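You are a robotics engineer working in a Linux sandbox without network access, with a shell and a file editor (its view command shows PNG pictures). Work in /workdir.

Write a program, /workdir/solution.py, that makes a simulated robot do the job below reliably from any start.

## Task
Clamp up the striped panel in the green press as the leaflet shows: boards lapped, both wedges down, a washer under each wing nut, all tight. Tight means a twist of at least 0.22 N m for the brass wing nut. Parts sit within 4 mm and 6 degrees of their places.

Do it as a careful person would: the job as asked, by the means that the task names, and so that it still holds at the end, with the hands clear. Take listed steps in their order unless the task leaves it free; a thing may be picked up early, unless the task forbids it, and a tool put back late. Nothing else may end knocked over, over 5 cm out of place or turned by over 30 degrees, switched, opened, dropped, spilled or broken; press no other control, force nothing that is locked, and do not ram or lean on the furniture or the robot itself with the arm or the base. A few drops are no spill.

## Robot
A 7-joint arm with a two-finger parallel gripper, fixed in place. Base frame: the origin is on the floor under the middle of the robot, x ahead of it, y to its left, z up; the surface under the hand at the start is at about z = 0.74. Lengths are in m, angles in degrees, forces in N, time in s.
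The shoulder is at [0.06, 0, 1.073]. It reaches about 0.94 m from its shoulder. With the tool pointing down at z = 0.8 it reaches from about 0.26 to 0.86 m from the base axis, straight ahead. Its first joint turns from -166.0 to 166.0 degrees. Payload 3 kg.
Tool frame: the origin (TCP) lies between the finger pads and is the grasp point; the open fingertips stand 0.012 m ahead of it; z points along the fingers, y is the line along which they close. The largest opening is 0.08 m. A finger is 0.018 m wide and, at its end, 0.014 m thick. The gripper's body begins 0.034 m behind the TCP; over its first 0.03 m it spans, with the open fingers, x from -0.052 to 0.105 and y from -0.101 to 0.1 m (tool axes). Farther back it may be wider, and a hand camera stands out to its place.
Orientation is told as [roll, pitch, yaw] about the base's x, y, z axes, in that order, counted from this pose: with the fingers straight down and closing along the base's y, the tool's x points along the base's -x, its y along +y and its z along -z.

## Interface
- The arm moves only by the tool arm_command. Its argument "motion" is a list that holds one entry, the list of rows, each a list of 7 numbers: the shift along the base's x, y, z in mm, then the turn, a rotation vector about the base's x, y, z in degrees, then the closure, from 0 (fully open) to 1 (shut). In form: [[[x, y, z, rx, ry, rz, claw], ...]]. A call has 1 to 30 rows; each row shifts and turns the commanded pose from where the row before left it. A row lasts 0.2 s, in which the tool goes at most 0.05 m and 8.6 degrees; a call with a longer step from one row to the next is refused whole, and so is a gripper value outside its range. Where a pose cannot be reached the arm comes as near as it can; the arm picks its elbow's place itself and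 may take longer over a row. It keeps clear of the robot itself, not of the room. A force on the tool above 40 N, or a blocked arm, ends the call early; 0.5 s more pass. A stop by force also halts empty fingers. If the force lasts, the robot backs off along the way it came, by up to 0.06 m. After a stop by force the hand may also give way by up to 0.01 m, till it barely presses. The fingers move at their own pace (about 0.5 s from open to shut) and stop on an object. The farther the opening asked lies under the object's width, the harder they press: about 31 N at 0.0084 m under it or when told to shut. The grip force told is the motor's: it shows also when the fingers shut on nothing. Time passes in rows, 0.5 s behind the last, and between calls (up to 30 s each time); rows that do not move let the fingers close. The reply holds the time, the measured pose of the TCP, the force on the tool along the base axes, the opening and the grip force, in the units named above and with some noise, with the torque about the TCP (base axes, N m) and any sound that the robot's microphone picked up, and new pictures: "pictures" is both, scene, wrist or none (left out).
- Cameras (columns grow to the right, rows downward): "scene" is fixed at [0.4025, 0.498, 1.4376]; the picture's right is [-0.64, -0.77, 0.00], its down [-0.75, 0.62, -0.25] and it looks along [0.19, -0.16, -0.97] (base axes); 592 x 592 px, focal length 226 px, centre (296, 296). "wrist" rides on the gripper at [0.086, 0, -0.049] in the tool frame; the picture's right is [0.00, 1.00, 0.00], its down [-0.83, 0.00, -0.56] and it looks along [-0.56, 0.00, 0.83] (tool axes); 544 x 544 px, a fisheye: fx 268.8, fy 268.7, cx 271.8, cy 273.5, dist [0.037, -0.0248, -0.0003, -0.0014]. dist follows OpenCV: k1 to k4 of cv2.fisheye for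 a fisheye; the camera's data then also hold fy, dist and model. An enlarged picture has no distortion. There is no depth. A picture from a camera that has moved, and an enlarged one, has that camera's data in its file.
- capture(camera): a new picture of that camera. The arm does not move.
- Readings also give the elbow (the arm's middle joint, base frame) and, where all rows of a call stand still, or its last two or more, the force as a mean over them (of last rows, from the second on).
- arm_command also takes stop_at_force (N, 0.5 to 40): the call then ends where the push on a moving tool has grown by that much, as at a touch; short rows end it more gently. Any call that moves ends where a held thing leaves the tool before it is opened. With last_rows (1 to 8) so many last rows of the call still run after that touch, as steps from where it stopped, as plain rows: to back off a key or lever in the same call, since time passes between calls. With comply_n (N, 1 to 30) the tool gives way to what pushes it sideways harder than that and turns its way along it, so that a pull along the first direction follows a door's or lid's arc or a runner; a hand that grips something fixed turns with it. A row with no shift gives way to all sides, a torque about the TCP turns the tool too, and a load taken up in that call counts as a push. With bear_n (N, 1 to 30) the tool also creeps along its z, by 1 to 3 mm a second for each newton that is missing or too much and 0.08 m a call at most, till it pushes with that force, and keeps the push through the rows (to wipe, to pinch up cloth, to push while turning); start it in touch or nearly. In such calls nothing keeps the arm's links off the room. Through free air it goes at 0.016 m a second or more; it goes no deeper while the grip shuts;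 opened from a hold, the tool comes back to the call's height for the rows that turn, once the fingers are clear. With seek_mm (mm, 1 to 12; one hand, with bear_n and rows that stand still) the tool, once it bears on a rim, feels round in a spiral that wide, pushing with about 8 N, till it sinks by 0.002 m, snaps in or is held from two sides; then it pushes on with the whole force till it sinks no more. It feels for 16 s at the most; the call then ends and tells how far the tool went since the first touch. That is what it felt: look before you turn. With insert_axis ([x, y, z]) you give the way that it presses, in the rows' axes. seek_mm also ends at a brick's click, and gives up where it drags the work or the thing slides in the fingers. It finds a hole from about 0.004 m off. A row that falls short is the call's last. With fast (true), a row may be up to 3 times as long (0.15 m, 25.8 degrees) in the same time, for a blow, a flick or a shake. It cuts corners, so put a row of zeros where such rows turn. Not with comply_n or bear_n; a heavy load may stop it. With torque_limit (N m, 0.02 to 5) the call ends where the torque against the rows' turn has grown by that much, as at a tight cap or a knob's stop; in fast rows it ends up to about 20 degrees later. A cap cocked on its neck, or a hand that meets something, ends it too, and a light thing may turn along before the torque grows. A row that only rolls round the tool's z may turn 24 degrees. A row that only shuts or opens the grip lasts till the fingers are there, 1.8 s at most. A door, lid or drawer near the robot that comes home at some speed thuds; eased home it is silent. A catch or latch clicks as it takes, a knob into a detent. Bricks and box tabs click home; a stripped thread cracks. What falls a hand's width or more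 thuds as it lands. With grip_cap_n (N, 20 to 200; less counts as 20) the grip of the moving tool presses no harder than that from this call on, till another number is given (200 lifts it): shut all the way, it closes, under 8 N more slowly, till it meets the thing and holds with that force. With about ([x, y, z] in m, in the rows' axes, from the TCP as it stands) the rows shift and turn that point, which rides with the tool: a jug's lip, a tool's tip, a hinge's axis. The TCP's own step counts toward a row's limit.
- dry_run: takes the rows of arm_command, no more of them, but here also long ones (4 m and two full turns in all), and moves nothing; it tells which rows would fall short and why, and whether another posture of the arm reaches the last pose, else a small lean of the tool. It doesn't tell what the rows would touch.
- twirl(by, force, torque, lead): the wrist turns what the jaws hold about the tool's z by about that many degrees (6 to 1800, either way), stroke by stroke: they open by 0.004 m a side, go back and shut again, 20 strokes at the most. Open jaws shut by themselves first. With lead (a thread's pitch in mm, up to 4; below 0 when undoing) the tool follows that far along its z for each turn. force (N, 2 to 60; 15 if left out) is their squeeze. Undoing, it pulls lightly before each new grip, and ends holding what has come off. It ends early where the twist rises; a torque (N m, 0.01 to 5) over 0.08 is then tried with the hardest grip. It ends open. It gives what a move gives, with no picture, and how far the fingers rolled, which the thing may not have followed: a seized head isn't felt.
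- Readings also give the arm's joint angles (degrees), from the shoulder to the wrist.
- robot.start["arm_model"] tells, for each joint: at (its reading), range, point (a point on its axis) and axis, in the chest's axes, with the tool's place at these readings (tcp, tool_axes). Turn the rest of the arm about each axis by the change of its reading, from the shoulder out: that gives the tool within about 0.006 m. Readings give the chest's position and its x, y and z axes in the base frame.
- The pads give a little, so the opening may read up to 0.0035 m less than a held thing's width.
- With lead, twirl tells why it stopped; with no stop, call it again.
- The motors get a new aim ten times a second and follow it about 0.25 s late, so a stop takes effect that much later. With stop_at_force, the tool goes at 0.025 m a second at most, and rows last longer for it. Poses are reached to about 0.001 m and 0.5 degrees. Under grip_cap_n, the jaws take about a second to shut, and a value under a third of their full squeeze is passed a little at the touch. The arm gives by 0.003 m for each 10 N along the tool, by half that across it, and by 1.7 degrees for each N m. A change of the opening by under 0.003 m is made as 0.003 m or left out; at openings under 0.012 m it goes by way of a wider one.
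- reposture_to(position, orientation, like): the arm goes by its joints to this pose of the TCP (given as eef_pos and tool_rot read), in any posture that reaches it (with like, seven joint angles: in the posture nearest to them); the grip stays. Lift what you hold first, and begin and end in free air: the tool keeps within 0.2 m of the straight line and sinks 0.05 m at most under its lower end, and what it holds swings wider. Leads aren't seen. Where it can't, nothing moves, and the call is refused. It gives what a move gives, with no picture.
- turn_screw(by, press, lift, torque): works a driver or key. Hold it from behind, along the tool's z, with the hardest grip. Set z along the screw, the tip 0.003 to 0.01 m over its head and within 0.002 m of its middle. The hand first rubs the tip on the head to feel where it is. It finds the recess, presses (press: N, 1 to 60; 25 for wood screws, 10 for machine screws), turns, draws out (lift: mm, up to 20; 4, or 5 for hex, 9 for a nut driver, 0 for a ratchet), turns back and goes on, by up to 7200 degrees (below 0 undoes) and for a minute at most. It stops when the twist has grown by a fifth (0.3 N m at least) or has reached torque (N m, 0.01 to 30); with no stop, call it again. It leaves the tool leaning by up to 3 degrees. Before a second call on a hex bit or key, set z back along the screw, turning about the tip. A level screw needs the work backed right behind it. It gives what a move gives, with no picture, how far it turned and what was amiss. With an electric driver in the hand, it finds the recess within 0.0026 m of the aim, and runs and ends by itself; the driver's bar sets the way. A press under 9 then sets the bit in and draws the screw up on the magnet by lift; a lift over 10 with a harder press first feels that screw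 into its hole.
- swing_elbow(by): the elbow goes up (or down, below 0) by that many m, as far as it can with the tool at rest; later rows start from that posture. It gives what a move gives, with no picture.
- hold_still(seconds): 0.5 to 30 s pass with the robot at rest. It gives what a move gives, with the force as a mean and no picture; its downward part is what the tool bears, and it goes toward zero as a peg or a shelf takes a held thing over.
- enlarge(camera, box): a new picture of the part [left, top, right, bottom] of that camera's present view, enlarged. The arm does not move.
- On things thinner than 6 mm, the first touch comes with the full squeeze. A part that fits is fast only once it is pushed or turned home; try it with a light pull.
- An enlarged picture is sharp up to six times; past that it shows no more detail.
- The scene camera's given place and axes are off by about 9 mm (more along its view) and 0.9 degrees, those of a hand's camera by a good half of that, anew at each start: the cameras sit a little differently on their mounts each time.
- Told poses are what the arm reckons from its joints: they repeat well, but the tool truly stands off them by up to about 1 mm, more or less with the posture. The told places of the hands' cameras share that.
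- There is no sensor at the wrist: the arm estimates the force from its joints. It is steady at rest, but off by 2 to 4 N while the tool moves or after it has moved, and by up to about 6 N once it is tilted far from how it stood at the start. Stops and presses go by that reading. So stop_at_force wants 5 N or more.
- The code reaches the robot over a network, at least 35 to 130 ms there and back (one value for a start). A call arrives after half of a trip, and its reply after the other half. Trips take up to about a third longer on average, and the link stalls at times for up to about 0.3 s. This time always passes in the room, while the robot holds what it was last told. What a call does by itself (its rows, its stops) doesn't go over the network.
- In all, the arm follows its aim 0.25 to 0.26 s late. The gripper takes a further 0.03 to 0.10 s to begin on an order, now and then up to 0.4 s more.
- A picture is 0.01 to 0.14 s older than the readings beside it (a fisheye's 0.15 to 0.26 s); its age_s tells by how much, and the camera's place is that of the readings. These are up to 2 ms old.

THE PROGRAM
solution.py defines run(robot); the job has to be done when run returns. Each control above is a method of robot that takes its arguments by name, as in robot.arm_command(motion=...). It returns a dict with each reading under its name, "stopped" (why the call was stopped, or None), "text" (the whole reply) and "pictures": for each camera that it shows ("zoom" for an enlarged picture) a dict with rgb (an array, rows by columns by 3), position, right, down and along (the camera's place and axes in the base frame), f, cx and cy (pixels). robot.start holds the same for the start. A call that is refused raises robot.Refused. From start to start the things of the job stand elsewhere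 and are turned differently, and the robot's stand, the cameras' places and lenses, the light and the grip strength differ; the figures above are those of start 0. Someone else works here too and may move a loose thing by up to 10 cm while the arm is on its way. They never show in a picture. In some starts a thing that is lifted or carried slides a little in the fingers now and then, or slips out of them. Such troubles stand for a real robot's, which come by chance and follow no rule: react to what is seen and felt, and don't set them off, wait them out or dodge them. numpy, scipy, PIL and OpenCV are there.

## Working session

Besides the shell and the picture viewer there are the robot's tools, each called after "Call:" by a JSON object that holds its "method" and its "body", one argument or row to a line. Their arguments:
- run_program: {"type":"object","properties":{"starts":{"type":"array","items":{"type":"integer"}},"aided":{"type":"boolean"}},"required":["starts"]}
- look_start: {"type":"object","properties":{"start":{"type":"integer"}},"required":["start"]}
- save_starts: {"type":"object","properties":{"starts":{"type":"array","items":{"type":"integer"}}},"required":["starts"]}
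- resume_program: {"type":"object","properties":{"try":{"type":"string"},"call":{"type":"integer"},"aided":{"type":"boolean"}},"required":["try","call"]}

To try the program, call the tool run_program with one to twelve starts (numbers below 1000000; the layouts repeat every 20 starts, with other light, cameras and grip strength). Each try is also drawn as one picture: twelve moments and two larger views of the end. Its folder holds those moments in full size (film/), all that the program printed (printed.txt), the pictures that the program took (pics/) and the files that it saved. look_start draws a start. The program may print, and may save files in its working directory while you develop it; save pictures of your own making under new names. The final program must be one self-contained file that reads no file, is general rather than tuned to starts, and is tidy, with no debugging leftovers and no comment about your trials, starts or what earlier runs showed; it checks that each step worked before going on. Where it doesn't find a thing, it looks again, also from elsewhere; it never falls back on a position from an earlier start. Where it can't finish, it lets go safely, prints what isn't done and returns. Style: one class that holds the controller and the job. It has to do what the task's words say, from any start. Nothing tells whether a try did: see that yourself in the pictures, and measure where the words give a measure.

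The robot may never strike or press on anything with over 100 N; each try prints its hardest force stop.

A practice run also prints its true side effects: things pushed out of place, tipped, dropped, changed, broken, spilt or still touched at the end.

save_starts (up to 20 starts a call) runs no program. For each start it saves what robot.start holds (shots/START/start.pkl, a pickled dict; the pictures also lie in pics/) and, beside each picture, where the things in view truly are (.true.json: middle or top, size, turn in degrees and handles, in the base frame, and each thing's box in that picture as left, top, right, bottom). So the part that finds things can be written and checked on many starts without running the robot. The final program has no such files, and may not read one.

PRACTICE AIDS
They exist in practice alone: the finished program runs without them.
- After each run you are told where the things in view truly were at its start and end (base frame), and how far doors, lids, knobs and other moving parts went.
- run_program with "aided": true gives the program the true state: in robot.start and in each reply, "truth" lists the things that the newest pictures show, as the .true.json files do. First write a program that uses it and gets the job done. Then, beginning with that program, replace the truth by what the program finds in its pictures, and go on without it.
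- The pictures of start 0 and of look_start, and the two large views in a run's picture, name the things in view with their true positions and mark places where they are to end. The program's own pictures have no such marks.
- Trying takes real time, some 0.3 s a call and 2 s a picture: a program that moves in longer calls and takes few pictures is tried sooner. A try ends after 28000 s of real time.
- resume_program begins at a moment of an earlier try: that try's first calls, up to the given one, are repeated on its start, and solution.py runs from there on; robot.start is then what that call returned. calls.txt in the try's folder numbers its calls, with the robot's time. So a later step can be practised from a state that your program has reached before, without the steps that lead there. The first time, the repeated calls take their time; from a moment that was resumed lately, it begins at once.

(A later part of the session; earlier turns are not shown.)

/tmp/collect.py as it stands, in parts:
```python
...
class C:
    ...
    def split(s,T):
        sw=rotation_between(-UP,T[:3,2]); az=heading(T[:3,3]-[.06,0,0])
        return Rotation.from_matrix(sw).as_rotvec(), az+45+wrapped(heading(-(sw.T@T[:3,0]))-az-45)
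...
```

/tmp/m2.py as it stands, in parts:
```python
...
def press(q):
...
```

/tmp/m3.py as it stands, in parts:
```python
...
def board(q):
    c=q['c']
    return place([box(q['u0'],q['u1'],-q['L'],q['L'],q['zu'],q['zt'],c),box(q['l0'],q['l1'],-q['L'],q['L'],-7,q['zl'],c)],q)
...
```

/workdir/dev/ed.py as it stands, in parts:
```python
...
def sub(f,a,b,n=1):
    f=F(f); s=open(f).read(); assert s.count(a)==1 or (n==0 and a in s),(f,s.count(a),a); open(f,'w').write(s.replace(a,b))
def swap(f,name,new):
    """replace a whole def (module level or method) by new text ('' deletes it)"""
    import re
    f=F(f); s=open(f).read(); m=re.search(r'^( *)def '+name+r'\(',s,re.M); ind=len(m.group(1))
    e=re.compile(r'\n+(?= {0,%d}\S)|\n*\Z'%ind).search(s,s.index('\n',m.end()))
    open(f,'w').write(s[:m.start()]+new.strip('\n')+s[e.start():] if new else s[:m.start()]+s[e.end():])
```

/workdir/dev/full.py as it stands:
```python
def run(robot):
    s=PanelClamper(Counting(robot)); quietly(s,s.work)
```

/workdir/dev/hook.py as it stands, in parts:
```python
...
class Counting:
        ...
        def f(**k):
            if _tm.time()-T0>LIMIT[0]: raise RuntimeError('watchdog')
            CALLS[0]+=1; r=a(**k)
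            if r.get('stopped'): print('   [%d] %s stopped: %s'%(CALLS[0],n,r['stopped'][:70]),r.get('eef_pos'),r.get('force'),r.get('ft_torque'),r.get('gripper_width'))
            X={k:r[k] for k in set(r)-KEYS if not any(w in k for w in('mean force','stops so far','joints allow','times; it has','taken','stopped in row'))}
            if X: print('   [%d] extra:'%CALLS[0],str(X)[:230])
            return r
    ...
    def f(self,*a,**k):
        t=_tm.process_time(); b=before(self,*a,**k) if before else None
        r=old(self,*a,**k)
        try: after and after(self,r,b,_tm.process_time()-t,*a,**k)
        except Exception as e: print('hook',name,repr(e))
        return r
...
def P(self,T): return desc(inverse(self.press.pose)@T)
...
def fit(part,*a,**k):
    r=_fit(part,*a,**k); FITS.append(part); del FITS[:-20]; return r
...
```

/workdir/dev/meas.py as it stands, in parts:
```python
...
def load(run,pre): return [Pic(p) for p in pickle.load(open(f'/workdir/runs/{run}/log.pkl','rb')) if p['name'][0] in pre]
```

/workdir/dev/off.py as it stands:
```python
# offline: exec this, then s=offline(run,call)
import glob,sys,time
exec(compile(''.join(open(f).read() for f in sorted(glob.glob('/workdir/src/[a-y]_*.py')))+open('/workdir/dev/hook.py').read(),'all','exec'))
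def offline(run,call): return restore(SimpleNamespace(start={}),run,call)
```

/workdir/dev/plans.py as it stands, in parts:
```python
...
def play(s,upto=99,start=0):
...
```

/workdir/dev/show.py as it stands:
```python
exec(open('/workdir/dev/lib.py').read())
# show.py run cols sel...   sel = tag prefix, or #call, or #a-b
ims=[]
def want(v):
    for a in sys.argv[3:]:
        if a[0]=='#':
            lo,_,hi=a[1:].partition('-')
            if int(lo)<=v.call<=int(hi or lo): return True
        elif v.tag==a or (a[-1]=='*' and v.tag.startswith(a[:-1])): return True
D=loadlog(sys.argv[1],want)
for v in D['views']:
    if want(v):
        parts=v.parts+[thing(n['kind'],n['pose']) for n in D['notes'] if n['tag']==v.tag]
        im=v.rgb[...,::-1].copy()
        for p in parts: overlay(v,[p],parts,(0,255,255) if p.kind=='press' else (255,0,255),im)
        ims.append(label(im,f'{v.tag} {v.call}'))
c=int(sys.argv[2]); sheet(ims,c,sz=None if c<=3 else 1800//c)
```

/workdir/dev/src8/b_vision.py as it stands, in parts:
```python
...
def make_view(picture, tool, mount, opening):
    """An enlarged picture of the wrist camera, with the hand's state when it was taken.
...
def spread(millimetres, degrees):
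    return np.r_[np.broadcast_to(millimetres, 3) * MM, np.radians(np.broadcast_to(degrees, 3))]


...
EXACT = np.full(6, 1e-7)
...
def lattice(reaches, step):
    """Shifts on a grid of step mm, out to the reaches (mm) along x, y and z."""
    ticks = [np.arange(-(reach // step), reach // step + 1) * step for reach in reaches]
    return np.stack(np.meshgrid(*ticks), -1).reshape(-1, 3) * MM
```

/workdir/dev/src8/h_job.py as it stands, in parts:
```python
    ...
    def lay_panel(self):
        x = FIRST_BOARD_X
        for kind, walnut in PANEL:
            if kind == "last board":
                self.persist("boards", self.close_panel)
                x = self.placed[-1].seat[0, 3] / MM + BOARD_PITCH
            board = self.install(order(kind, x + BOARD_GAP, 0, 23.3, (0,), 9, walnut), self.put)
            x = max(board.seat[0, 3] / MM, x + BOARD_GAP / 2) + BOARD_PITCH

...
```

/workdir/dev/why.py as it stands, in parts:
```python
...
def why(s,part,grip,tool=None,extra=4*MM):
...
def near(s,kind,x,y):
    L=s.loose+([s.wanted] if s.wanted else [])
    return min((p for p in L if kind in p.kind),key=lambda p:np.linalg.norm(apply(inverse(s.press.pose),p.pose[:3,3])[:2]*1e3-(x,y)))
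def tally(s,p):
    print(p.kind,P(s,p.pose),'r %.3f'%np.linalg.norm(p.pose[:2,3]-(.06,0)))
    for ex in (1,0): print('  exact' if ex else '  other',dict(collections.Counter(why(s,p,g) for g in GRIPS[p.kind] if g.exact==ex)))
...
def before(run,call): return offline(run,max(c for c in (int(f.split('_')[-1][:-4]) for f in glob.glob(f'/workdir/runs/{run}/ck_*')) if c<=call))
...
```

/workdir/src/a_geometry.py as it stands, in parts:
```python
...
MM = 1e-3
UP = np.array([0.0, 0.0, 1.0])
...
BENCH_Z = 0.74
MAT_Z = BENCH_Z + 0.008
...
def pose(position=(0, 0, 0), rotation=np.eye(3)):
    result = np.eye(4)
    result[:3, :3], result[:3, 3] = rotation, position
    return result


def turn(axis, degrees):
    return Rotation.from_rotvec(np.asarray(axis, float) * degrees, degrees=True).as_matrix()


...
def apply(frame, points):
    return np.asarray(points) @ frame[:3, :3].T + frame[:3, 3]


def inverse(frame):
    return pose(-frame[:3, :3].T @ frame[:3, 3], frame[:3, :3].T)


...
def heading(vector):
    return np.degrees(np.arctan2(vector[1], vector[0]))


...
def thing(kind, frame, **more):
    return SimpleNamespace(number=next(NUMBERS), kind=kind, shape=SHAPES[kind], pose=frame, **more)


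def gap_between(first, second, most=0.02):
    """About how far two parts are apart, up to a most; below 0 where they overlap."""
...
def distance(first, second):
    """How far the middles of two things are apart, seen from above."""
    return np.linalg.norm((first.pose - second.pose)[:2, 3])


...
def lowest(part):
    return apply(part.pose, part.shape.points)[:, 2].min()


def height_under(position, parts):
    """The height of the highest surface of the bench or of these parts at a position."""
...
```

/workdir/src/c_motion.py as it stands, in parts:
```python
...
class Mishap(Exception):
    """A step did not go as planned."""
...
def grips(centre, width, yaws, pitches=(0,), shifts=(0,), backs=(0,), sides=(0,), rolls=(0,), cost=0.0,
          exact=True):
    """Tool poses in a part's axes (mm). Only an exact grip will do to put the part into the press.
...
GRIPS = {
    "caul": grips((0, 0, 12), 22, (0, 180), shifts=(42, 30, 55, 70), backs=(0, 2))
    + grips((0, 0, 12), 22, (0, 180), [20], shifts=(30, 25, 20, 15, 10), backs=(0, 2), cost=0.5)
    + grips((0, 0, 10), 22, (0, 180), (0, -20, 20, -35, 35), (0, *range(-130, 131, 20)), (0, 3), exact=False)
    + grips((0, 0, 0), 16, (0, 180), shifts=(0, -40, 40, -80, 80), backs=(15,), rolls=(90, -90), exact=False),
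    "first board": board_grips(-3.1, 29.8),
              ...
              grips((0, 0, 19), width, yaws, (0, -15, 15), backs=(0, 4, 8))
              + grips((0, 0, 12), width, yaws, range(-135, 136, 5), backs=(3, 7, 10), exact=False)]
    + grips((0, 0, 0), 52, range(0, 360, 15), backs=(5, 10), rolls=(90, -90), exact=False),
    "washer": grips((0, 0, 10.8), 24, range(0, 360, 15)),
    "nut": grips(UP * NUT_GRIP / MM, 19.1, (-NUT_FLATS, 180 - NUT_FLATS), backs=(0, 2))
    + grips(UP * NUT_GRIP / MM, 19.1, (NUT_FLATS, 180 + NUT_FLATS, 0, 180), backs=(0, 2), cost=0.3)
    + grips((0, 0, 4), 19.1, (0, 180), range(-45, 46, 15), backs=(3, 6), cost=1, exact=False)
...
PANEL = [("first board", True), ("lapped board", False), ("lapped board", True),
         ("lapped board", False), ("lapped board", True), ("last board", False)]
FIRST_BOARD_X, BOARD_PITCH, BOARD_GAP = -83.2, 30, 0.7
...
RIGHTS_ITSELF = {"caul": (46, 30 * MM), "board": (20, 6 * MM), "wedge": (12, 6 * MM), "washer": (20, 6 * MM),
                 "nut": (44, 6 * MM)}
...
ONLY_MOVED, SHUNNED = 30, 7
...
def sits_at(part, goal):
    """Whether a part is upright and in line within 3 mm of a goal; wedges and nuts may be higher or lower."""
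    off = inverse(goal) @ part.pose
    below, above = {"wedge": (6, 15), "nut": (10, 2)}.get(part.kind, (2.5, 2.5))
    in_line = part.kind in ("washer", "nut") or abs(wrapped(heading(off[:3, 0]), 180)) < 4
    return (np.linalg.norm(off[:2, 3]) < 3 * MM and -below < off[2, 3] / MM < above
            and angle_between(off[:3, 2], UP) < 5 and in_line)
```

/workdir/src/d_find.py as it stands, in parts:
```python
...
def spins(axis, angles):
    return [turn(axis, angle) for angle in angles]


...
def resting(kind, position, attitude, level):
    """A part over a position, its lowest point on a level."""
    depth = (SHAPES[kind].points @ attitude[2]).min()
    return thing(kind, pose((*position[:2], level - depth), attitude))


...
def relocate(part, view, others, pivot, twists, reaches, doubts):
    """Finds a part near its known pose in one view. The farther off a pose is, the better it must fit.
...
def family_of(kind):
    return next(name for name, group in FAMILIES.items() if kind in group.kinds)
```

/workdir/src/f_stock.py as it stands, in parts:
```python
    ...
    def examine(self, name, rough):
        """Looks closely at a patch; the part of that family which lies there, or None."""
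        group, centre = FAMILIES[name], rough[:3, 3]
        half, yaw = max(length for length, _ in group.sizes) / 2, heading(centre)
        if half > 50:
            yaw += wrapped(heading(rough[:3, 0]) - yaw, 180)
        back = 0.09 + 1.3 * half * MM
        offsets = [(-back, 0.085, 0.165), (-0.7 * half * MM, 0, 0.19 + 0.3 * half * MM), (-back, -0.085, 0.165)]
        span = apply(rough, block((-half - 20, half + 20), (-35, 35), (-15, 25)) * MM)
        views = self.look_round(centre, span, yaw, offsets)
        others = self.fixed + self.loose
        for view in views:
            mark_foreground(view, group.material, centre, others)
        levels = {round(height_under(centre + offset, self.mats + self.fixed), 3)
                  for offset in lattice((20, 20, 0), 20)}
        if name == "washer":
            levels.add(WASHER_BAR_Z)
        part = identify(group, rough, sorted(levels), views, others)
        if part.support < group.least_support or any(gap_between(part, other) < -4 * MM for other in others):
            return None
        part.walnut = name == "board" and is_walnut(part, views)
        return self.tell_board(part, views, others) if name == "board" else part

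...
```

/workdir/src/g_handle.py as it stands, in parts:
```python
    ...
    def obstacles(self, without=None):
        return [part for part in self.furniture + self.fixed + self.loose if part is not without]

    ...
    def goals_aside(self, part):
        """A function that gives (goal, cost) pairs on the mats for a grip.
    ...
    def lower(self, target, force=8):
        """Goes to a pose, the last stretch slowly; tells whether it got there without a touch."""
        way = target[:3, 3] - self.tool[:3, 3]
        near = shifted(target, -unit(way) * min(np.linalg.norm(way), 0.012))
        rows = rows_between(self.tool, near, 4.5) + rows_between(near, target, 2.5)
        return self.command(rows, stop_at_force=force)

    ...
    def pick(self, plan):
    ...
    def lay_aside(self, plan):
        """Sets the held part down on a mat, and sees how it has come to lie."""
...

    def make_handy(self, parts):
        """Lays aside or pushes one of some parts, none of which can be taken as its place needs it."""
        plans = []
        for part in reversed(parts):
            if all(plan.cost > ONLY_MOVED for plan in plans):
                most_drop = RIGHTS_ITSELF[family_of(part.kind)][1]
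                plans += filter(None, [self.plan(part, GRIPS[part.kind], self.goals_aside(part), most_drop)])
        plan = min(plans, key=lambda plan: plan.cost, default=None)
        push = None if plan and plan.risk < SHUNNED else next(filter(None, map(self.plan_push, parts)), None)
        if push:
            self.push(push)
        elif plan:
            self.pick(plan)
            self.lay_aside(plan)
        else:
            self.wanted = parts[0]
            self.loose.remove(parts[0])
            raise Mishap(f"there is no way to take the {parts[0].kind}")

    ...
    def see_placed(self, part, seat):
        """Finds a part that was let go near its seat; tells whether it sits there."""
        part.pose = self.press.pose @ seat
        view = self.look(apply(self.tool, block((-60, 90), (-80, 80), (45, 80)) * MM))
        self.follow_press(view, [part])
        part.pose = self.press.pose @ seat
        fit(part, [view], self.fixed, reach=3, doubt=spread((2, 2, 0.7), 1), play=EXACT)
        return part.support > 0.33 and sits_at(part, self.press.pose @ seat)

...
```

```bash
cd /workdir && cat > dev/placed.py <<'EOF'
import sys; runs=sys.argv[1:]; sys.argv=sys.argv[:1]
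exec(open('/workdir/dev/why.py').read())
from multiprocessing import Pool
def one(run):
    D=_pk.load(open(f'/workdir/runs/{run}/log.pkl','rb')); out=[]
    for v in D['views']:
        if v.tag=='placed' and len(v.parts)>1:
            s=before(run,v.call-1)
            w=make_view(dict(rgb=cv2.imdecode(v.jpg,1)[...,::-1].copy(),f=v.f,cx=v.centre[0]+.5,cy=v.centre[1]+.5),v.tool,inverse(v.tool)@v.camera,v.opening)
            s.press.pose=v.parts[0][1]
            for p in s.placed: p.pose=s.press.pose@p.seat
            k,T=v.parts[-1]; R=inverse(s.press.pose)@T
            others=[p for p in s.fixed if p.kind=='press' or np.linalg.norm((p.seat-R)[:3,3])>.009]
            seat=pose((R[0,3]-.0005,0,.0233)) if 'board' in k else pose(R[:3,3],turn(UP,heading(R[:3,0])))
            p=thing(k,s.press.pose@seat); fit(p,[w],others,reach=3,doubt=spread((2,2,.7),1),play=EXACT); old=p.support
            p=thing(k,s.press.pose@seat); t=_tm.process_time()
            st=relocate(p,w,others,p.pose,spins(UP,np.arange(-3,3.1,.75)),(6,3,0),(spread((2,2,.7),1),)*2)
            r=inverse(s.press.pose@seat)@p.pose
            out.append(('%s %.2f'%(k[:2],old))+('' if st and abs(p.support-old)<.04 else '>%.2f(%.1f %.1f %.1f %.1f)'%(p.support,*r[:3,3]*1e3,heading(r[:3,0])))+('' if sits_at(p,s.press.pose@seat) else ' BAD'))
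    return run[-3:]+' '+' | '.join(out)+' cpu %.1f'%(_tm.process_time()-t)
with Pool(4) as pool:
    for l in pool.map(one,runs): print(l)
EOF
nproc; python3 dev/placed.py $(cd runs; ls -d 037*)
```

```text
2
101 ca 0.86 | ca 0.85 | fi 0.55>0.59(0.5 -1.1 0.2 0.9) | la 0.68>0.75(0.5 -1.7 0.7 0.8) | la 0.50>0.58(0.4 -1.3 0.8 0.8) | la 0.36>0.72(1.4 -1.8 0.6 1.5) | la 0.33>0.62(2.9 -2.7 0.5 2.9) BAD cpu 0.1
103 ca 0.84 | ca 0.86 | fi 0.53>0.58(0.4 -1.7 0.3 0.1) | la 0.67 | la 0.55>0.61(0.5 -1.7 0.4 0.1) | la 0.54>0.65(0.5 -1.6 0.7 0.9) | la 0.49>0.61(0.6 -1.8 0.4 0.9) | la 0.35>0.49(0.2 -2.0 0.0 0.2) | la 0.65>0.82(0.6 -2.0 0.8 -0.1) | ca 0.79 | ca 0.82 | wa 0.65 | wa 0.65>0.68(-0.3 -0.0 0.2 1.5) | wa 0.46>0.50(-0.3 0.1 0.2 1.5) | wa 0.56 cpu 0.2
104 ca 0.86 | ca 0.85 | fi 0.70 | la 0.73>0.79(0.5 -1.6 0.6 -0.1) | la 0.67 | la 0.75>0.79(0.5 -1.5 0.6 -0.1) | la 0.63>0.69(0.2 -1.5 0.6 0.0) | la 0.47>0.67(0.4 -2.5 -0.0 0.2) | la 0.85>0.88(0.5 -3.7 0.4 -0.2) BAD | ca 0.74 | ca 0.72 | wa 0.70 | wa 0.76 | wa 0.58>0.64(-0.1 0.0 0.1 -0.0) | wa 0.70 cpu 0.2
105 ca 0.89 | ca 0.87 | fi 0.63 | la 0.68>0.76(0.5 -1.8 0.5 0.1) | la 0.58>0.64(-0.2 -1.8 0.5 0.5) | la 0.74>0.79(0.5 -1.9 0.5 -0.3) | la 0.56>0.67(0.7 -1.1 0.4 -0.3) | la 0.50>0.55(0.6 -1.4 0.1 0.1) | la 0.76>0.90(0.5 -1.9 0.5 -0.2) | ca 0.78 | ca 0.80 | wa 0.66 | wa 0.63 | wa 0.66 | wa 0.71 cpu 0.2
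106 ca 0.84 | ca 0.88 | fi 0.58>0.62(0.5 -1.1 0.0 -0.4) | la 0.61>0.67(0.4 -1.4 0.4 -0.1) | la 0.50 | la 0.60>0.65(0.4 -1.4 0.6 0.3) | la 0.50>0.58(-0.1 -3.2 0.6 0.3) BAD | la 0.35>0.52(-0.5 -3.3 0.0 0.2) BAD | la 0.83 | ca 0.76 | ca 0.84 | wa 0.58 | wa 0.63 | wa 0.50 | wa 0.57 cpu 0.2
108 ca 0.85 | ca 0.90 | fi 0.66 | la 0.60>0.70(0.5 -2.5 0.5 -0.6) | la 0.52>0.61(0.5 -1.7 0.1 -0.8) | la 0.69 | la 0.62 | la 0.36 | la 0.76>0.85(0.6 -2.0 0.7 0.0) | ca 0.81 | ca 0.77 | wa 0.70 | wa 0.63 | wa 0.51 | wa 0.60 cpu 0.2
112 ca 0.90 | ca 0.89 | fi 0.64 | la 0.72>0.76(0.6 -2.0 0.4 0.2) | la 0.55>0.60(-0.4 0.2 -0.0 0.3) | la 0.73 | la 0.53>0.60(1.3 -1.9 0.4 1.6) | la 0.49>0.57(0.4 -1.8 -0.1 0.1) | la 0.81>0.88(0.6 -1.3 0.3 -0.3) | ca 0.84 | ca 0.81 | wa 0.78 | wa 0.71 | wa 0.54 | wa 0.70 cpu 0.2
114 ca 0.92 | ca 0.89 | fi 0.60>0.66(0.5 -0.9 0.0 0.0) | la 0.74>0.80(0.5 -1.8 0.4 -0.3) | la 0.52>0.63(0.4 -1.3 0.6 -0.4) | la 0.75 | la 0.49>0.57(0.5 -1.6 0.4 -0.1) | la 0.55 | la 0.88 | ca 0.83 | ca 0.83 | wa 0.80 | wa 0.76 | wa 0.47 | wa 0.67 cpu 0.2
115 ca 0.91 | ca 0.91 | fi 0.70 | la 0.79 | la 0.53>0.63(0.5 -1.8 0.5 -0.0) | la 0.79 | la 0.63 | la 0.49>0.63(0.5 -1.8 0.1 0.3) | la 0.83 | ca 0.82 | ca 0.87 | wa 0.68 | wa 0.67 | wa 0.64 | wa 0.62 cpu 0.2
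116 ca 0.81 | ca 0.75>0.78(-0.0 -0.0 0.4 0.0) | fi 0.54 | la 0.62>0.71(0.5 -1.8 0.6 0.0) | la 0.43>0.60(0.4 -3.4 0.5 -0.1) BAD | la 0.62>0.68(0.5 -1.5 0.7 -0.1) | la 0.48 | la 0.41>0.47(0.4 -1.9 -0.0 0.5) | la 0.71>0.82(0.6 -1.3 0.5 0.3) | ca 0.74 | ca 0.72 | wa 0.66 | wa 0.61 | wa 0.55 | wa 0.53 cpu 0.2
117 ca 0.78 | ca 0.82 | fi 0.47 | la 0.59>0.67(0.5 -1.4 0.5 -0.1) | la 0.49 | la 0.51 | la 0.52>0.60(0.4 -3.3 0.4 0.2) BAD | la 0.38>0.51(0.5 -3.5 -0.1 0.4) BAD | la 0.66>0.84(0.7 -3.4 0.6 -0.1) BAD | ca 0.73 | ca 0.61 | wa 0.67 | wa 0.59 | wa 0.52 | wa 0.51 cpu 0.2
119 ca 0.86 | ca 0.84 | fi 0.48>0.57(0.6 -1.7 -0.1 -0.0) | la 0.65>0.74(0.5 -1.8 0.5 -0.3) | la 0.48 | la 0.69>0.72(0.4 -1.7 0.5 0.5) | la 0.38>0.46(0.3 -1.1 0.2 1.3) | la 0.35>0.51(0.3 -3.6 0.0 0.4) BAD | la 0.75>0.86(0.5 -1.9 0.3 -0.1) cpu 0.1
```

```bash
cd /workdir && sed -i 's/(6,3,0),(spread((2,2,.7),1),)\*2/(6,0,0),(spread((2,.7,.7),1),)*2/' dev/placed.py && python3 dev/placed.py $(cd runs; ls -d 037*) | sed 's/ca 0\.[789][0-9] | //g; s/ | /|/g'
```

```text
101 fi 0.55|la 0.68|la 0.50|la 0.36>0.66(1.4 -0.6 0.3 1.6)|la 0.33>0.60(2.9 -0.2 -0.3 2.7) cpu 0.1
103 fi 0.53|la 0.67|la 0.55|la 0.54|la 0.49|la 0.35>0.37(0.2 0.5 0.1 -0.7)|la 0.65>0.70(0.6 0.0 0.4 -0.1)|wa 0.65|wa 0.65|wa 0.46>0.50(-0.2 0.1 0.2 0.7)|wa 0.56 cpu 0.2
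104 fi 0.70|la 0.73|la 0.67|la 0.75|la 0.63|la 0.47|la 0.85>0.77(0.5 -0.6 -0.0 -0.2)|wa 0.70|wa 0.76|wa 0.58>0.63(-0.1 0.0 0.1 -0.0)|wa 0.70 cpu 0.2
105 fi 0.63|la 0.68|la 0.58|la 0.74|la 0.56>0.58(0.4 -0.3 0.0 -0.7)|la 0.50>0.53(0.4 0.1 0.0 -0.1)|la 0.76|wa 0.66|wa 0.63|wa 0.66|wa 0.71 cpu 0.2
106 fi 0.58|la 0.61|la 0.50|la 0.60|la 0.50|la 0.35>0.45(0.5 -0.1 0.0 0.2)|la 0.83|wa 0.58|wa 0.63|wa 0.50|wa 0.57 cpu 0.2
108 fi 0.66|la 0.60|la 0.52|la 0.69|la 0.62>0.64(0.5 0.5 -0.2 -1.0)|la 0.36|la 0.76|wa 0.70|wa 0.63|wa 0.51|wa 0.60 cpu 0.2
112 fi 0.64|la 0.72|la 0.55>0.60(-0.4 0.2 -0.0 0.3)|la 0.73|la 0.53>0.67(1.2 0.1 0.1 1.5)|la 0.49|la 0.81|wa 0.78|wa 0.71|wa 0.54|wa 0.70 cpu 0.2
114 fi 0.60|la 0.74|la 0.52>0.56(0.4 -0.3 0.0 -0.4)|la 0.75|la 0.49>0.58(0.7 0.1 0.5 -1.0)|la 0.55|la 0.88|wa 0.80|wa 0.76|wa 0.47|wa 0.67 cpu 0.2
115 fi 0.70|la 0.79|la 0.53>0.56(0.7 -0.1 -0.2 -0.0)|la 0.79|la 0.63|la 0.49>0.58(0.4 0.1 0.0 -0.1)|la 0.83|wa 0.68|wa 0.67|wa 0.64|wa 0.62 cpu 0.2
116 fi 0.54|la 0.62|la 0.43|la 0.62|la 0.48|la 0.41|la 0.71|wa 0.66|wa 0.61|wa 0.55|wa 0.53 cpu 0.2
117 fi 0.47|la 0.59|la 0.49|la 0.51|la 0.52|la 0.38|la 0.66|ca 0.61|wa 0.67|wa 0.59|wa 0.52|wa 0.51 cpu 0.2
119 fi 0.48|la 0.65|la 0.48|la 0.69|la 0.38>0.39(0.1 -0.1 0.3 1.3)|la 0.35|la 0.75 cpu 0.1
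```

```bash
cd /workdir && grep -E "wedge" runs/037_start119/out.txt | head -24 | sed -E 's/ +/ /g' | cut -c1-200; cat dev/off.py | cut -c1-200;  cat dev/plans.py | cut -c1-200
```

```text
[141] wedge18 wedge [-183.04 -66.02 -3.66] [-87.3 -70.9 -62.3] sup 0.86 cpu 2.1 
[147] wedge19 wedge [-193.86 13.21 7.02] [ -0.1 -0.1 -69.7] sup 0.89 cpu 0.8 
 plan wedge [-182.92 -65.84 -3.66] [-87.3 -70.9 -62.3] none cpu 0.0
 plan wedge [-193.75 13.4 7.02] [ -0.1 -0.1 -69.7] grip [ 0. 0. 19.] [180. -15. 90.] slack 5.0 drop 0.0 risk 0.5 cost 1.0 to [97.4 22. 30. ] [ 0. 0. 180.] cpu 0.2
== call 373 t=530 cpu=50 real=973 wedge
 wedge None [97.4 22. 26.5] [ 0. 0. 180.]
== call 377 t=538 cpu=50 real=988 wedge
 plan wedge [-183.17 -65.97 -3.66] [-87.3 -70.9 -62.3] none cpu 0.0
 plan wedge [-183.17 -65.97 -3.66] [-87.3 -70.9 -62.3] none cpu 0.3
 push wedge [-183.17 -65.97 -3.66] [-87.3 -70.9 -62.3] none cpu 0.1
A try with the wedge failed: there is no way to take the wedge.
[400] wedge20 wedge [-182.72 -65.44 -3.88] [-87.8 -71.2 -61.8] sup 0.85 cpu 2.0 
 plan wedge [-182.72 -65.44 -3.88] [-87.8 -71.2 -61.8] none cpu 0.0
 plan wedge [-182.72 -65.44 -3.88] [-87.8 -71.2 -61.8] none cpu 0.3
 push wedge [-182.72 -65.44 -3.88] [-87.8 -71.2 -61.8] none cpu 0.0
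A try with the wedge failed: there is no way to take the wedge.
[423] wedge21 wedge [-182.81 -65.5 -3.65] [-87.6 -71. -62.1] sup 0.86 cpu 2.3 
 plan wedge [-182.81 -65.5 -3.65] [-87.6 -71. -62.1] none cpu 0.0
 plan wedge [-182.81 -65.5 -3.65] [-87.6 -71. -62.1] none cpu 0.3
 push wedge [-182.81 -65.5 -3.65] [-87.6 -71. -62.1] none cpu 0.1
A try with the wedge failed: there is no way to take the wedge.
[448] wedge22 wedge [-183.29 -65.59 -3.62] [-87.7 -71. -61.9] sup 0.86 cpu 2.1 
 plan wedge [-183.29 -65.59 -3.62] [-87.7 -71. -61.9] none cpu 0.0
 plan wedge [-183.29 -65.59 -3.62] [-87.7 -71. -61.9] none cpu 0.3
# offline: exec this, then s=offline(run,call)
import glob,sys,time
exec(compile(''.join(open(f).read() for f in sorted(glob.glob('/workdir/src/[a-y]_*.py')))+open('/workdir/dev/hook.py').read(),'all','exec'))
def offline(run,call): return restore(SimpleNamespace(start={}),run,call)
exec(open('/workdir/dev/why.py').read())
import io,contextlib,os
def orders(): return [order('caul',0,y,8.3) for y in(56,-56)]+[order(k,-82.5+30.3*i,0,23.3,(0,),9,w) for i,(k,w) in enumerate(PANEL)]+[order('wedge',97.4,y,30,most_drop=8) for y in(22,-22)]+[order('ca
def stock(run):
    cks=sorted(int(f.split('_')[-1][:-4]) for f in glob.glob(f'/workdir/runs/{run}/ck_*'))
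    if not cks: return None
    s=offline(run,cks[0])
    if s.missing('wedge') and os.path.exists(f'/workdir/runs/{run}/log.pkl'):
        for n in _pk.load(open(f'/workdir/runs/{run}/log.pkl','rb'))['notes']:
            if n['kind']=='wedge' and n['support']>.65 and s.missing('wedge') and all(distance(p,thing('wedge',n['pose']))>.01 for p in s.loose): s.loose.append(thing('wedge',n['pose'],walnut=False))
    return s
def play(s,upto=99,start=0):
    out=[]; T=['']; last=[None]
    def pick(q): last[0]=q
    def aside(q):
        p=q.part; T[0]+=f'[c{q.cost:.0f} r{q.risk:.1f} l{lean_of(p.pose@q.grip.pose):.0f} t{angle_between(q.goal[:3,2],UP):.0f} d{q.drop*1e3:.0f}]'; p.pose=settled(p.kind,q.goal,MAT_Z).pose; s.loose.r
    def push(q): T[0]+=f'[push {(s.press.pose[:2,:2].T@(q.goal-q.part.pose)[:2,3]*1e3).round()}]'; q.part.pose=q.goal
    s.pick,s.lay_aside,s.push,s.lift_elbow=pick,aside,push,lambda:0
    s.parts_for=lambda o:[p for p in s.loose if (p.kind,p.walnut)==(o.kind,o.walnut)]
    for o in orders()[start:upto]:
        T[0]=o.kind[0]
        try:
            with contextlib.redirect_stdout(io.StringIO()): s.fetch(o)
        except Mishap as m: out.append(T[0]+':'+str(m)[:14].upper()); continue
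        q=last[0]; p=q.part; out.append(T[0]+(f'{q.drop*1e3:.0f}' if q.drop>.0005 else '')+(f'r{q.risk:.1f}' if q.risk>1.5 else ''))
        s.loose.remove(p); p.pose=s.press.pose@shifted(o.seats[0],UP*{'wedge':-.0035,'nut':-.007}.get(o.kind,0)); s.count_in(p)
    return ' '.join(out)
if len(sys.argv)>1:
  for g in sys.argv[1:]:
    for r in sorted(glob.glob(f'/workdir/runs/{g}')):
        r=os.path.basename(r); s=stock(r); t0=time.time()
        if s: print(r[-2:],play(s),'%.0fs'%(time.time()-t0),flush=True)
```

```bash
cd /workdir && python3 dev/show.py 037_start119 3 wedge20 && cat > /tmp/t.py <<'EOF'
import sys; sys.argv=sys.argv[:1]
exec(open('/workdir/dev/plans.py').read())
s=before('037_start119',377); p=near(s,'wedge',-183,-66); tally(s,p)
print((inverse(s.press.pose)@p.pose)[:3,:3]); print([ (m.kind,P(s,m.pose)) for m in s.furniture]); print([(m.kind,P(s,m.pose)) for m in s.loose if distance(m,p)<.2])
print(s.facing,heading(s.press.pose[:3,1]))
EOF
python3 /tmp/t.py
```

```text
wedge [-183.17  -65.97   -3.66] [-87.3 -70.9 -62.3] r 0.437
  exact {'lean': 36}
  other {'lean': 598, 'finger/bench': 78, 'finger/press': 69, 'finger/mat': 11}
[[ 0.15  0.48  0.86]
 [-0.29 -0.81  0.5 ]
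 [ 0.94 -0.33  0.02]]
[('wall', '[619.87   0.17 -19.57] [-0. -0.  0.]'), ('wall', '[-620.13   -0.01  -20.4 ] [   0.    0. -180.]'), ('wall lamp', '[ -0.13   0.08 -19.99] [-0. -0.  0.]'), ('leaflet', '[ 21.81 193.24 -18.51] [ 0.2  0.2 87.7]'), ('mat', '[315.52  -4.49 -11.77] [-0.  -0.  -1.5]'), ('mat', '[-344.57  -18.59  -12.21] [-0.  -0.   6.8]'), ('washer bars', '[413.65  12.77  -3.71] [-0.   0.  83.6]'), ('washer bars', '[414.86  52.59  -3.72] [-0.   0.  83.6]'), ('washer bars', '[415.95  91.81  -3.73] [-0.   0.  83.6]'), ('washer bars', '[416.72 131.21  -3.74] [-0.   0.  83.6]')]
[('wedge', '[-183.17  -65.97   -3.66] [-87.3 -70.9 -62.3]')]
6.372001482400922 6.37200148240093
```

View /tmp/a.png

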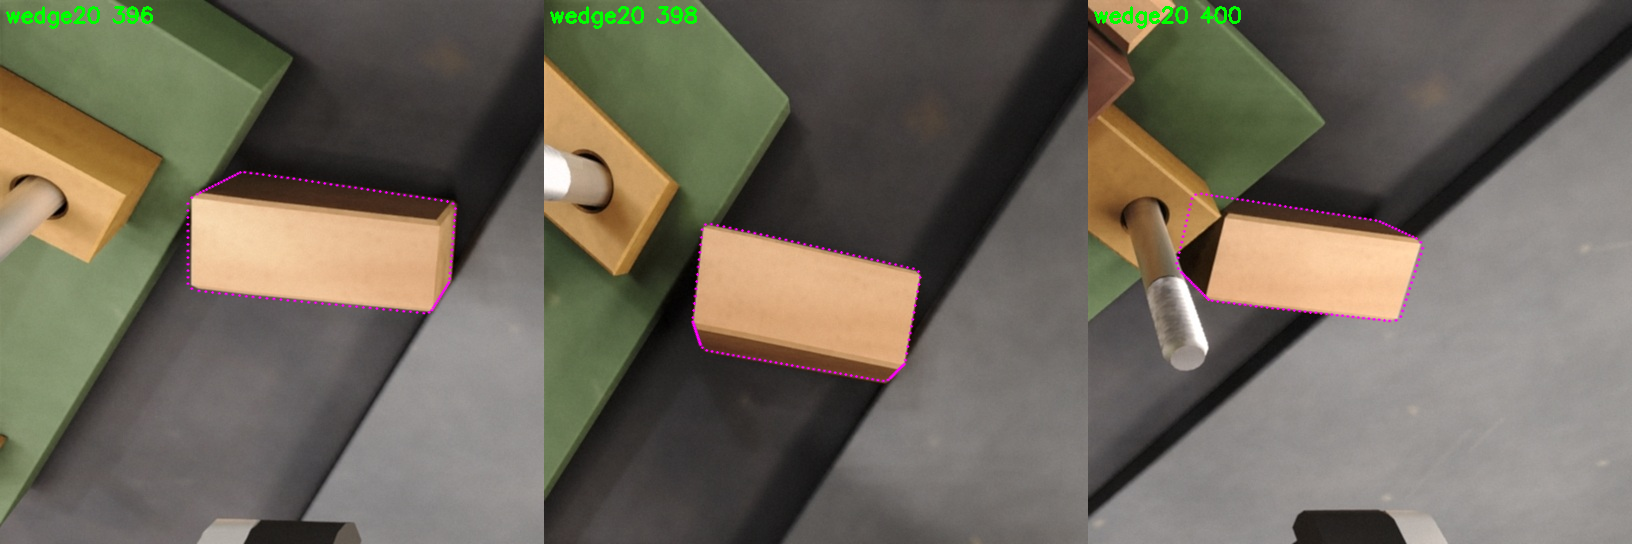

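```bash
cd /workdir && cp -r src dev/src9 && cat dev/ed.py && python3 - <<'EOF'
exec(open('/workdir/dev/ed.py').read())
sub('c','''              + grips((0, 0, 12), width, yaws, range(-135, 136, 5), backs=(3, 7, 10), exact=False)]
''','''              + grips((0, 0, 12), width, yaws, range(-135, 136, 5), backs=(3, 7, 10), exact=False)]
    + [grip for height, yaw in product((0, -10, 10, -20, 20), range(0, 360, 90)) for grip in
       grips((0, 0, height), 22.6 + height / 9 if yaw % 180 else 22, [yaw], (-115, -90, -65, 65, 90, 115),
             backs=(7, 12, 15), rolls=(0, -15, 15), cost=6 + abs(height) / 10, exact=False)]
''')
sub('c','''    """Whether a part is upright and in line within 3 mm of a goal; wedges and nuts may be higher or lower."""''','''    """Whether a part is upright, in line and close to a goal; wedges and nuts may be higher or lower."""''')
sub('c','180)) < 4\n    return (np.linalg.norm(off[:2, 3]) < 3 * MM','180)) < 5\n    return (np.linalg.norm(off[:2, 3]) < 4 * MM')
sub('g','''        fit(part, [view], self.fixed, reach=3, doubt=spread((2, 2, 0.7), 1), play=EXACT)
        return part.support > 0.33 and''','''        relocate(part, view, self.fixed, part.pose, spins(UP, np.linspace(-3, 3, 9)), (6, 0, 0),
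                 [spread((2, 0.7, 0.7), 1)] * 2)
        return part.support > 0.28 and''')
sub('h','''            if kind == "last board":
''','''            if kind == "last board" or x > FIRST_BOARD_X + BOARD_PITCH * index + 6:
''')
sub('h','for kind, walnut in PANEL:','for index, (kind, walnut) in enumerate(PANEL):')
sub('h','''            x = max(board.seat[0, 3] / MM, x + BOARD_GAP / 2) + BOARD_PITCH''','''            x = max(board.seat[0, 3] / MM + 40 * abs(board.seat[1, 0]), x + BOARD_GAP / 2) + BOARD_PITCH''')
sub('f','''        levels = {round(height_under(centre + offset, self.mats + self.fixed), 3)
                  for offset in lattice((20, 20, 0), 20)}''','''        levels = {round(height_under(spot, self.mats + self.fixed), 3)
                  for spot in apply(rough, lattice((min(half + 10, 60), 20, 0), 20))}''')
EOF
cat > dev/lies.py <<'EOF'
import sys; A=sys.argv[1:]; sys.argv=sys.argv[:1]
exec(open('/workdir/dev/plans.py').read())
from multiprocessing import Pool
kind,N=A[0],int(A[1]); step={'wedge':9,'nut':17,'washer':13}[kind]
def state(run):
    cks=sorted(int(f.split('_')[-1][:-4]) for f in glob.glob(f'/workdir/runs/{run}/ck_*'))
    for c in cks:
        s=offline(run,c)
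        if len(s.placed)==step: return s
RUNS=['037_start%d'%k for k in(103,104,105,106,108,112,114,115,116,117)]
def one(i):
    g=np.random.default_rng(i); s=state(RUNS[i%10])
    s.loose=[p for p in s.loose if p.kind!=kind]
    for _ in range(200):
        x,y=g.choice([-1,1])*g.uniform(160,235),g.uniform(-130,130)
        base={'wedge':turn((0,1,0),90)@turn(UP,90*g.integers(4)),'washer':np.eye(3),'nut':turn((1,0,0),120*g.integers(2))}[kind]
        yaw=turn(UP,g.uniform(0,360)); obs=[o for o in s.obstacles() if o.kind not in('wall','wall lamp')]
        def drop(a,b):
            R=s.press.pose[:3,:3]@yaw@turn((0,1,0),a)@turn((1,0,0),b)@base; lo,hi=0,.04
            f=lambda h:resting(kind,apply(s.press.pose,(x*MM,y*MM,0)),R,BENCH_Z+h)
            ok=lambda h:all(gap_between(f(h),o,.001)>=0 for o in obs)
            if ok(0): return f(0)
            for _ in range(7):
                m=(lo+hi)/2
                lo,hi=(lo,m) if ok(m) else (m,hi)
            return f(hi)
        a=b=0; p=drop(0,0)
        for _ in range(8):
            q,da,db=min(((drop(a+da,b+db),da,db) for da,db in((5,0),(-5,0),(0,5),(0,-5))),key=lambda t:t[0].pose[2,3])
            if q.pose[2,3]>p.pose[2,3]-1e-5: break
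            p,a,b=q,a+da,b+db
        if p.pose[2,3]<BENCH_Z+.022 and lowest(p)<MAT_Z+.001: break
    p.walnut=False; s.loose.append(p); d=P(s,p.pose); t=time.process_time()
    r=play(s,step+1,step)
    return i,(a,b),d,r,time.process_time()-t
if __name__=='__main__':
  with Pool(2) as pool: R=pool.map(one,range(N))
  for r in R:
    if ':' in r[3] or r[3].count('[')>2: print(*r)
  print(collections.Counter((r[3].count('[c'),r[3].count('[p'),':' in r[3]) for r in R),max(r[4] for r in R))
EOF
time python3 dev/lies.py wedge 120
```

```text
import glob
def F(k): return glob.glob(f'/workdir/src/{k}_*.py')[0] if len(k)==1 else k
def sub(f,a,b,n=1):
    f=F(f); s=open(f).read(); assert s.count(a)==1 or (n==0 and a in s),(f,s.count(a),a); open(f,'w').write(s.replace(a,b))
def swap(f,name,new):
    """replace a whole def (module level or method) by new text ('' deletes it)"""
    import re
    f=F(f); s=open(f).read(); m=re.search(r'^( *)def '+name+r'\(',s,re.M); ind=len(m.group(1))
    e=re.compile(r'\n+(?= {0,%d}\S)|\n*\Z'%ind).search(s,s.index('\n',m.end()))
    open(f,'w').write(s[:m.start()]+new.strip('\n')+s[e.start():] if new else s[:m.start()]+s[e.end():])
17 (0, 0) [172.08  15.01  -8.18] [-90.    0.  -12.6] w:THERE IS NO WA 0.7870113249999999
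38 (10, -5) [ 170.13 -110.87   -3.59] [100.    4.9 -27.9] w:THERE IS NO WA 1.4667122709999916
70 (0, 0) [194.37 -76.03  -7.08] [102.3 -90.    0. ] w:THERE IS NO WA 1.8368019440000012
Counter({(1, 0, False): 91, (2, 0, False): 26, (0, 0, True): 3}) 14.446256291999987
real	5m34.880s
user	10m40.094s
sys	0m14.654s
```

```bash
cd /workdir && sed -i 's/^    r=play(s,step+1,step)/    if len(A)>2: tally(s,p); print(d,[(m.kind,P(s,m.pose)) for m in s.loose+s.mats if m is not p and gap_between(m,p,.04)<.04]); print(sum(bool(s.pick_option(p,p.pose,g)) for g in GRIPS[kind]))\n    r=play(s,step+1,step)/; s/pool.map(one,range(N))/pool.map(one,list(map(int,A[2:])) or range(N))/' dev/lies.py && python3 dev/lies.py wedge 0 17 38 70
```

```text
wedge [172.08  15.01  -8.18] [-90.    0.  -12.6] r 0.464
  exact {'lean': 36}
  other {'finger/bench': 83, 'finger/press': 223, 'lean': 1408, 'finger/mat': 93, 'finger/caul': 29}
[172.08  15.01  -8.18] [-90.    0.  -12.6] [('caul', '[212.55  -1.22  -3.39] [ 0.3  0.1 89.5]'), ('mat', '[321.31  -2.51 -11.07] [-0.  -0.  -0.7]')]
0
wedge [194.37 -76.03  -7.08] [102.3 -90.    0. ] r 0.370
  exact {'lean': 36}
  other {'lean': 1402, 'finger/bench': 52, 'finger/mat': 221, 'finger/caul': 144, 'finger/press': 9, 'body/press': 7, 'body/bench': 1}
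[194.37 -76.03  -7.08] [102.3 -90.    0. ] [('caul', '[228.79  -0.89  -2.97] [ 1.   0.  88.4]'), ('mat', '[337.85  -2.69 -11.6 ] [ 0.  -0.  -1.4]')]
0
wedge [ 170.13 -110.87   -3.59] [100.    4.9 -27.9] r 0.283
  exact {'lean': 36}
  other {'lean': 1420, 'finger/bench': 49, 'finger/mat': 161, 'finger/caul': 142, 'finger/press': 56, 'body/press': 7, 'body/bench': 1}
[ 170.13 -110.87   -3.59] [100.    4.9 -27.9] [('caul', '[206.8   -5.19  -3.93] [ 0.4 -0.1 87.2]'), ('mat', '[317.53 -10.1  -11.78] [-0. -0. -3.]')]
0
17 (0, 0) [172.08  15.01  -8.18] [-90.    0.  -12.6] w:THERE IS NO WA 1.7379633859999999
38 (10, -5) [ 170.13 -110.87   -3.59] [100.    4.9 -27.9] w:THERE IS NO WA 3.168208103
70 (0, 0) [194.37 -76.03  -7.08] [102.3 -90.    0. ] w:THERE IS NO WA 3.9177443619999996
Counter({(0, 0, True): 3}) 3.9177443619999996
```

```bash
cd /workdir && python3 - <<'EOF'
exec(open('/workdir/dev/ed.py').read())
swap('g','make_handy','''
    def plan_aside(self, parts):
        """The best way to lay one of some parts aside, or None."""
        plans = []
        for part in reversed(parts):
            if all(plan.cost > ONLY_MOVED for plan in plans):
                most_drop = RIGHTS_ITSELF[family_of(part.kind)][1]
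                plans += filter(None, [self.plan(part, GRIPS[part.kind], self.goals_aside(part), most_drop)])
        return min(plans, key=lambda plan: plan.cost, default=None)

    def make_handy(self, parts):
        """None of these parts can be taken as its place needs it: moves one of them, or what hems it in."""
        plan = self.plan_aside(parts)
        push = None if plan and plan.risk < SHUNNED else next(filter(None, map(self.plan_push, parts)), None)
        if push:
            return self.push(push)
        plan = plan or self.plan_aside([other for other in self.loose if other not in parts
                                        and any(gap_between(part, other, 0.03) < 0.03 for part in parts)])
        if plan is None:
            self.wanted = parts[0]
            self.loose.remove(parts[0])
            raise Mishap(f"there is no way to take the {parts[0].kind}")
        self.pick(plan)
        return self.lay_aside(plan)
''')
EOF
python3 dev/lies.py wedge 0 17 38 70 | tail -3;  time python3 dev/lies.py washer 60
```

```text
17 (0, 0) [172.08  15.01  -8.18] [-90.    0.  -12.6] w[c4 r1.0 l0 t0 d0]:THERE IS NO WA 5.752315716
38 (10, -5) [ 170.13 -110.87   -3.59] [100.    4.9 -27.9] w[c8 r0.0 l0 t0 d0][c3 r0.0 l0 t0 d0][c3 r0.0 l0 t0 d0][c3 r0.0 l0 t0 d0][c3 r0.0 l0 t0 d0]:THE WEDGE DOES 33.406520657
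Counter({(1, 0, True): 1, (5, 0, True): 1, (2, 0, False): 1}) 33.406520657
2 (0, 0) [182.41  81.69 -17.81] [   0.    0. -144.] w:THERE IS NO WA 0.4451418119999999
3 (0, 0) [177.77  78.32 -17.24] [ 0.   0.  33.9] w:THERE IS NO WA 0.7717855949999999
6 (30, 0) [-185.74  -34.05  -11.23] [ 0.  30.  -4.5] w:THERE IS NO WA 0.2271057050000005
9 (0, 0) [-181.53   26.81  -17.85] [   0.     0.  -102.2] w:THERE IS NO WA 0.4737894949999999
10 (0, 0) [175.59  85.4  -17.7 ] [   0.     0.  -175.4] w:THERE IS NO WA 0.6335681180000001
11 (15, 15) [-197.44   26.38  -12.88] [15.  15.  53.3] w:THERE IS NO WA 0.44154382000000014
14 (0, 0) [-187.07   52.71   -9.38] [   0.     0.  -129.1] w:THERE IS NO WA 1.0540465009999997
17 (0, 0) [172.09  15.01 -17.18] [ 0.   0.  77.4] w:THERE IS NO WA 0.35562311199999996
20 (0, 0) [194.6  -98.35 -17.73] [  0.    0.  147.3] w:THERE IS NO WA 0.34633162600000045
21 (0, 0) [-205.44   54.54   -9.3 ] [   0.     0.  -132.9] w:THERE IS NO WA 2.2945796770000007
22 (0, 0) [ 174.97 -106.98  -17.74] [  0.    0.  165.4] w:THERE IS NO WA 0.8353687619999999
24 (0, 0) [-190.38   19.43   -9.38] [   0.     0.  -156.9] w:THERE IS NO WA 1.5194991990000002
26 (-10, 25) [ 177.58 -112.43  -12.2 ] [ 25.  -10.  -67.3] w:THERE IS NO WA 0.3326415359999997
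27 (0, 0) [-183.52  -98.49  -17.44] [  0.    0.  -24.8] w:THERE IS NO WA 0.30333802299999935
38 (0, 0) [-178.73   57.29  -17.82] [  0.    0.  -24.3] w:THERE IS NO WA 0.3319501760000012
41 (0, 0) [217.6  -97.26  -9.1 ] [  0.    0.  -54.3] w:THERE IS NO WA 2.3299679419999997
42 (0, 0) [-192.89   93.23  -18.36] [ 0.   0.  33.9] w:THERE IS NO WA 0.7750106649999999
43 (0, 0) [ 163.29 -124.81  -17.06] [   0.     0.  -148.6] w:THERE IS NO WA 1.1649998870000022
44 (0, 0) [179.37 -24.5  -17.28] [ 0.   0.  58.4] w:THERE IS NO WA 0.4469449350000012
45 (0, 0) [199.64  68.54  -9.28] [   0.     0.  -176.3] w:THERE IS NO WA 1.7577855629999988
49 (0, 0) [-204.5   -28.1    -9.66] [   0.     0.  -123.9] w:THERE IS NO WA 1.7917356079999998
51 (0, 0) [-183.03  -63.74  -17.32] [  0.   0. -77.] w:THERE IS NO WA 0.3970060360000005
56 (0, 0) [-161.26  124.99  -17.77] [   0.     0.  -164.1] w:THERE IS NO WA 0.6506461089999966
57 (0, 0) [-195.12   88.72   -9.35] [  0.    0.  141.8] w:THERE IS NO WA 1.3550943239999995
Counter({(0, 0, False): 35, (0, 0, True): 24, (0, 1, False): 1}) 2.3299679419999997
real	0m23.945s
user	0m45.677s
sys	0m0.076s
```

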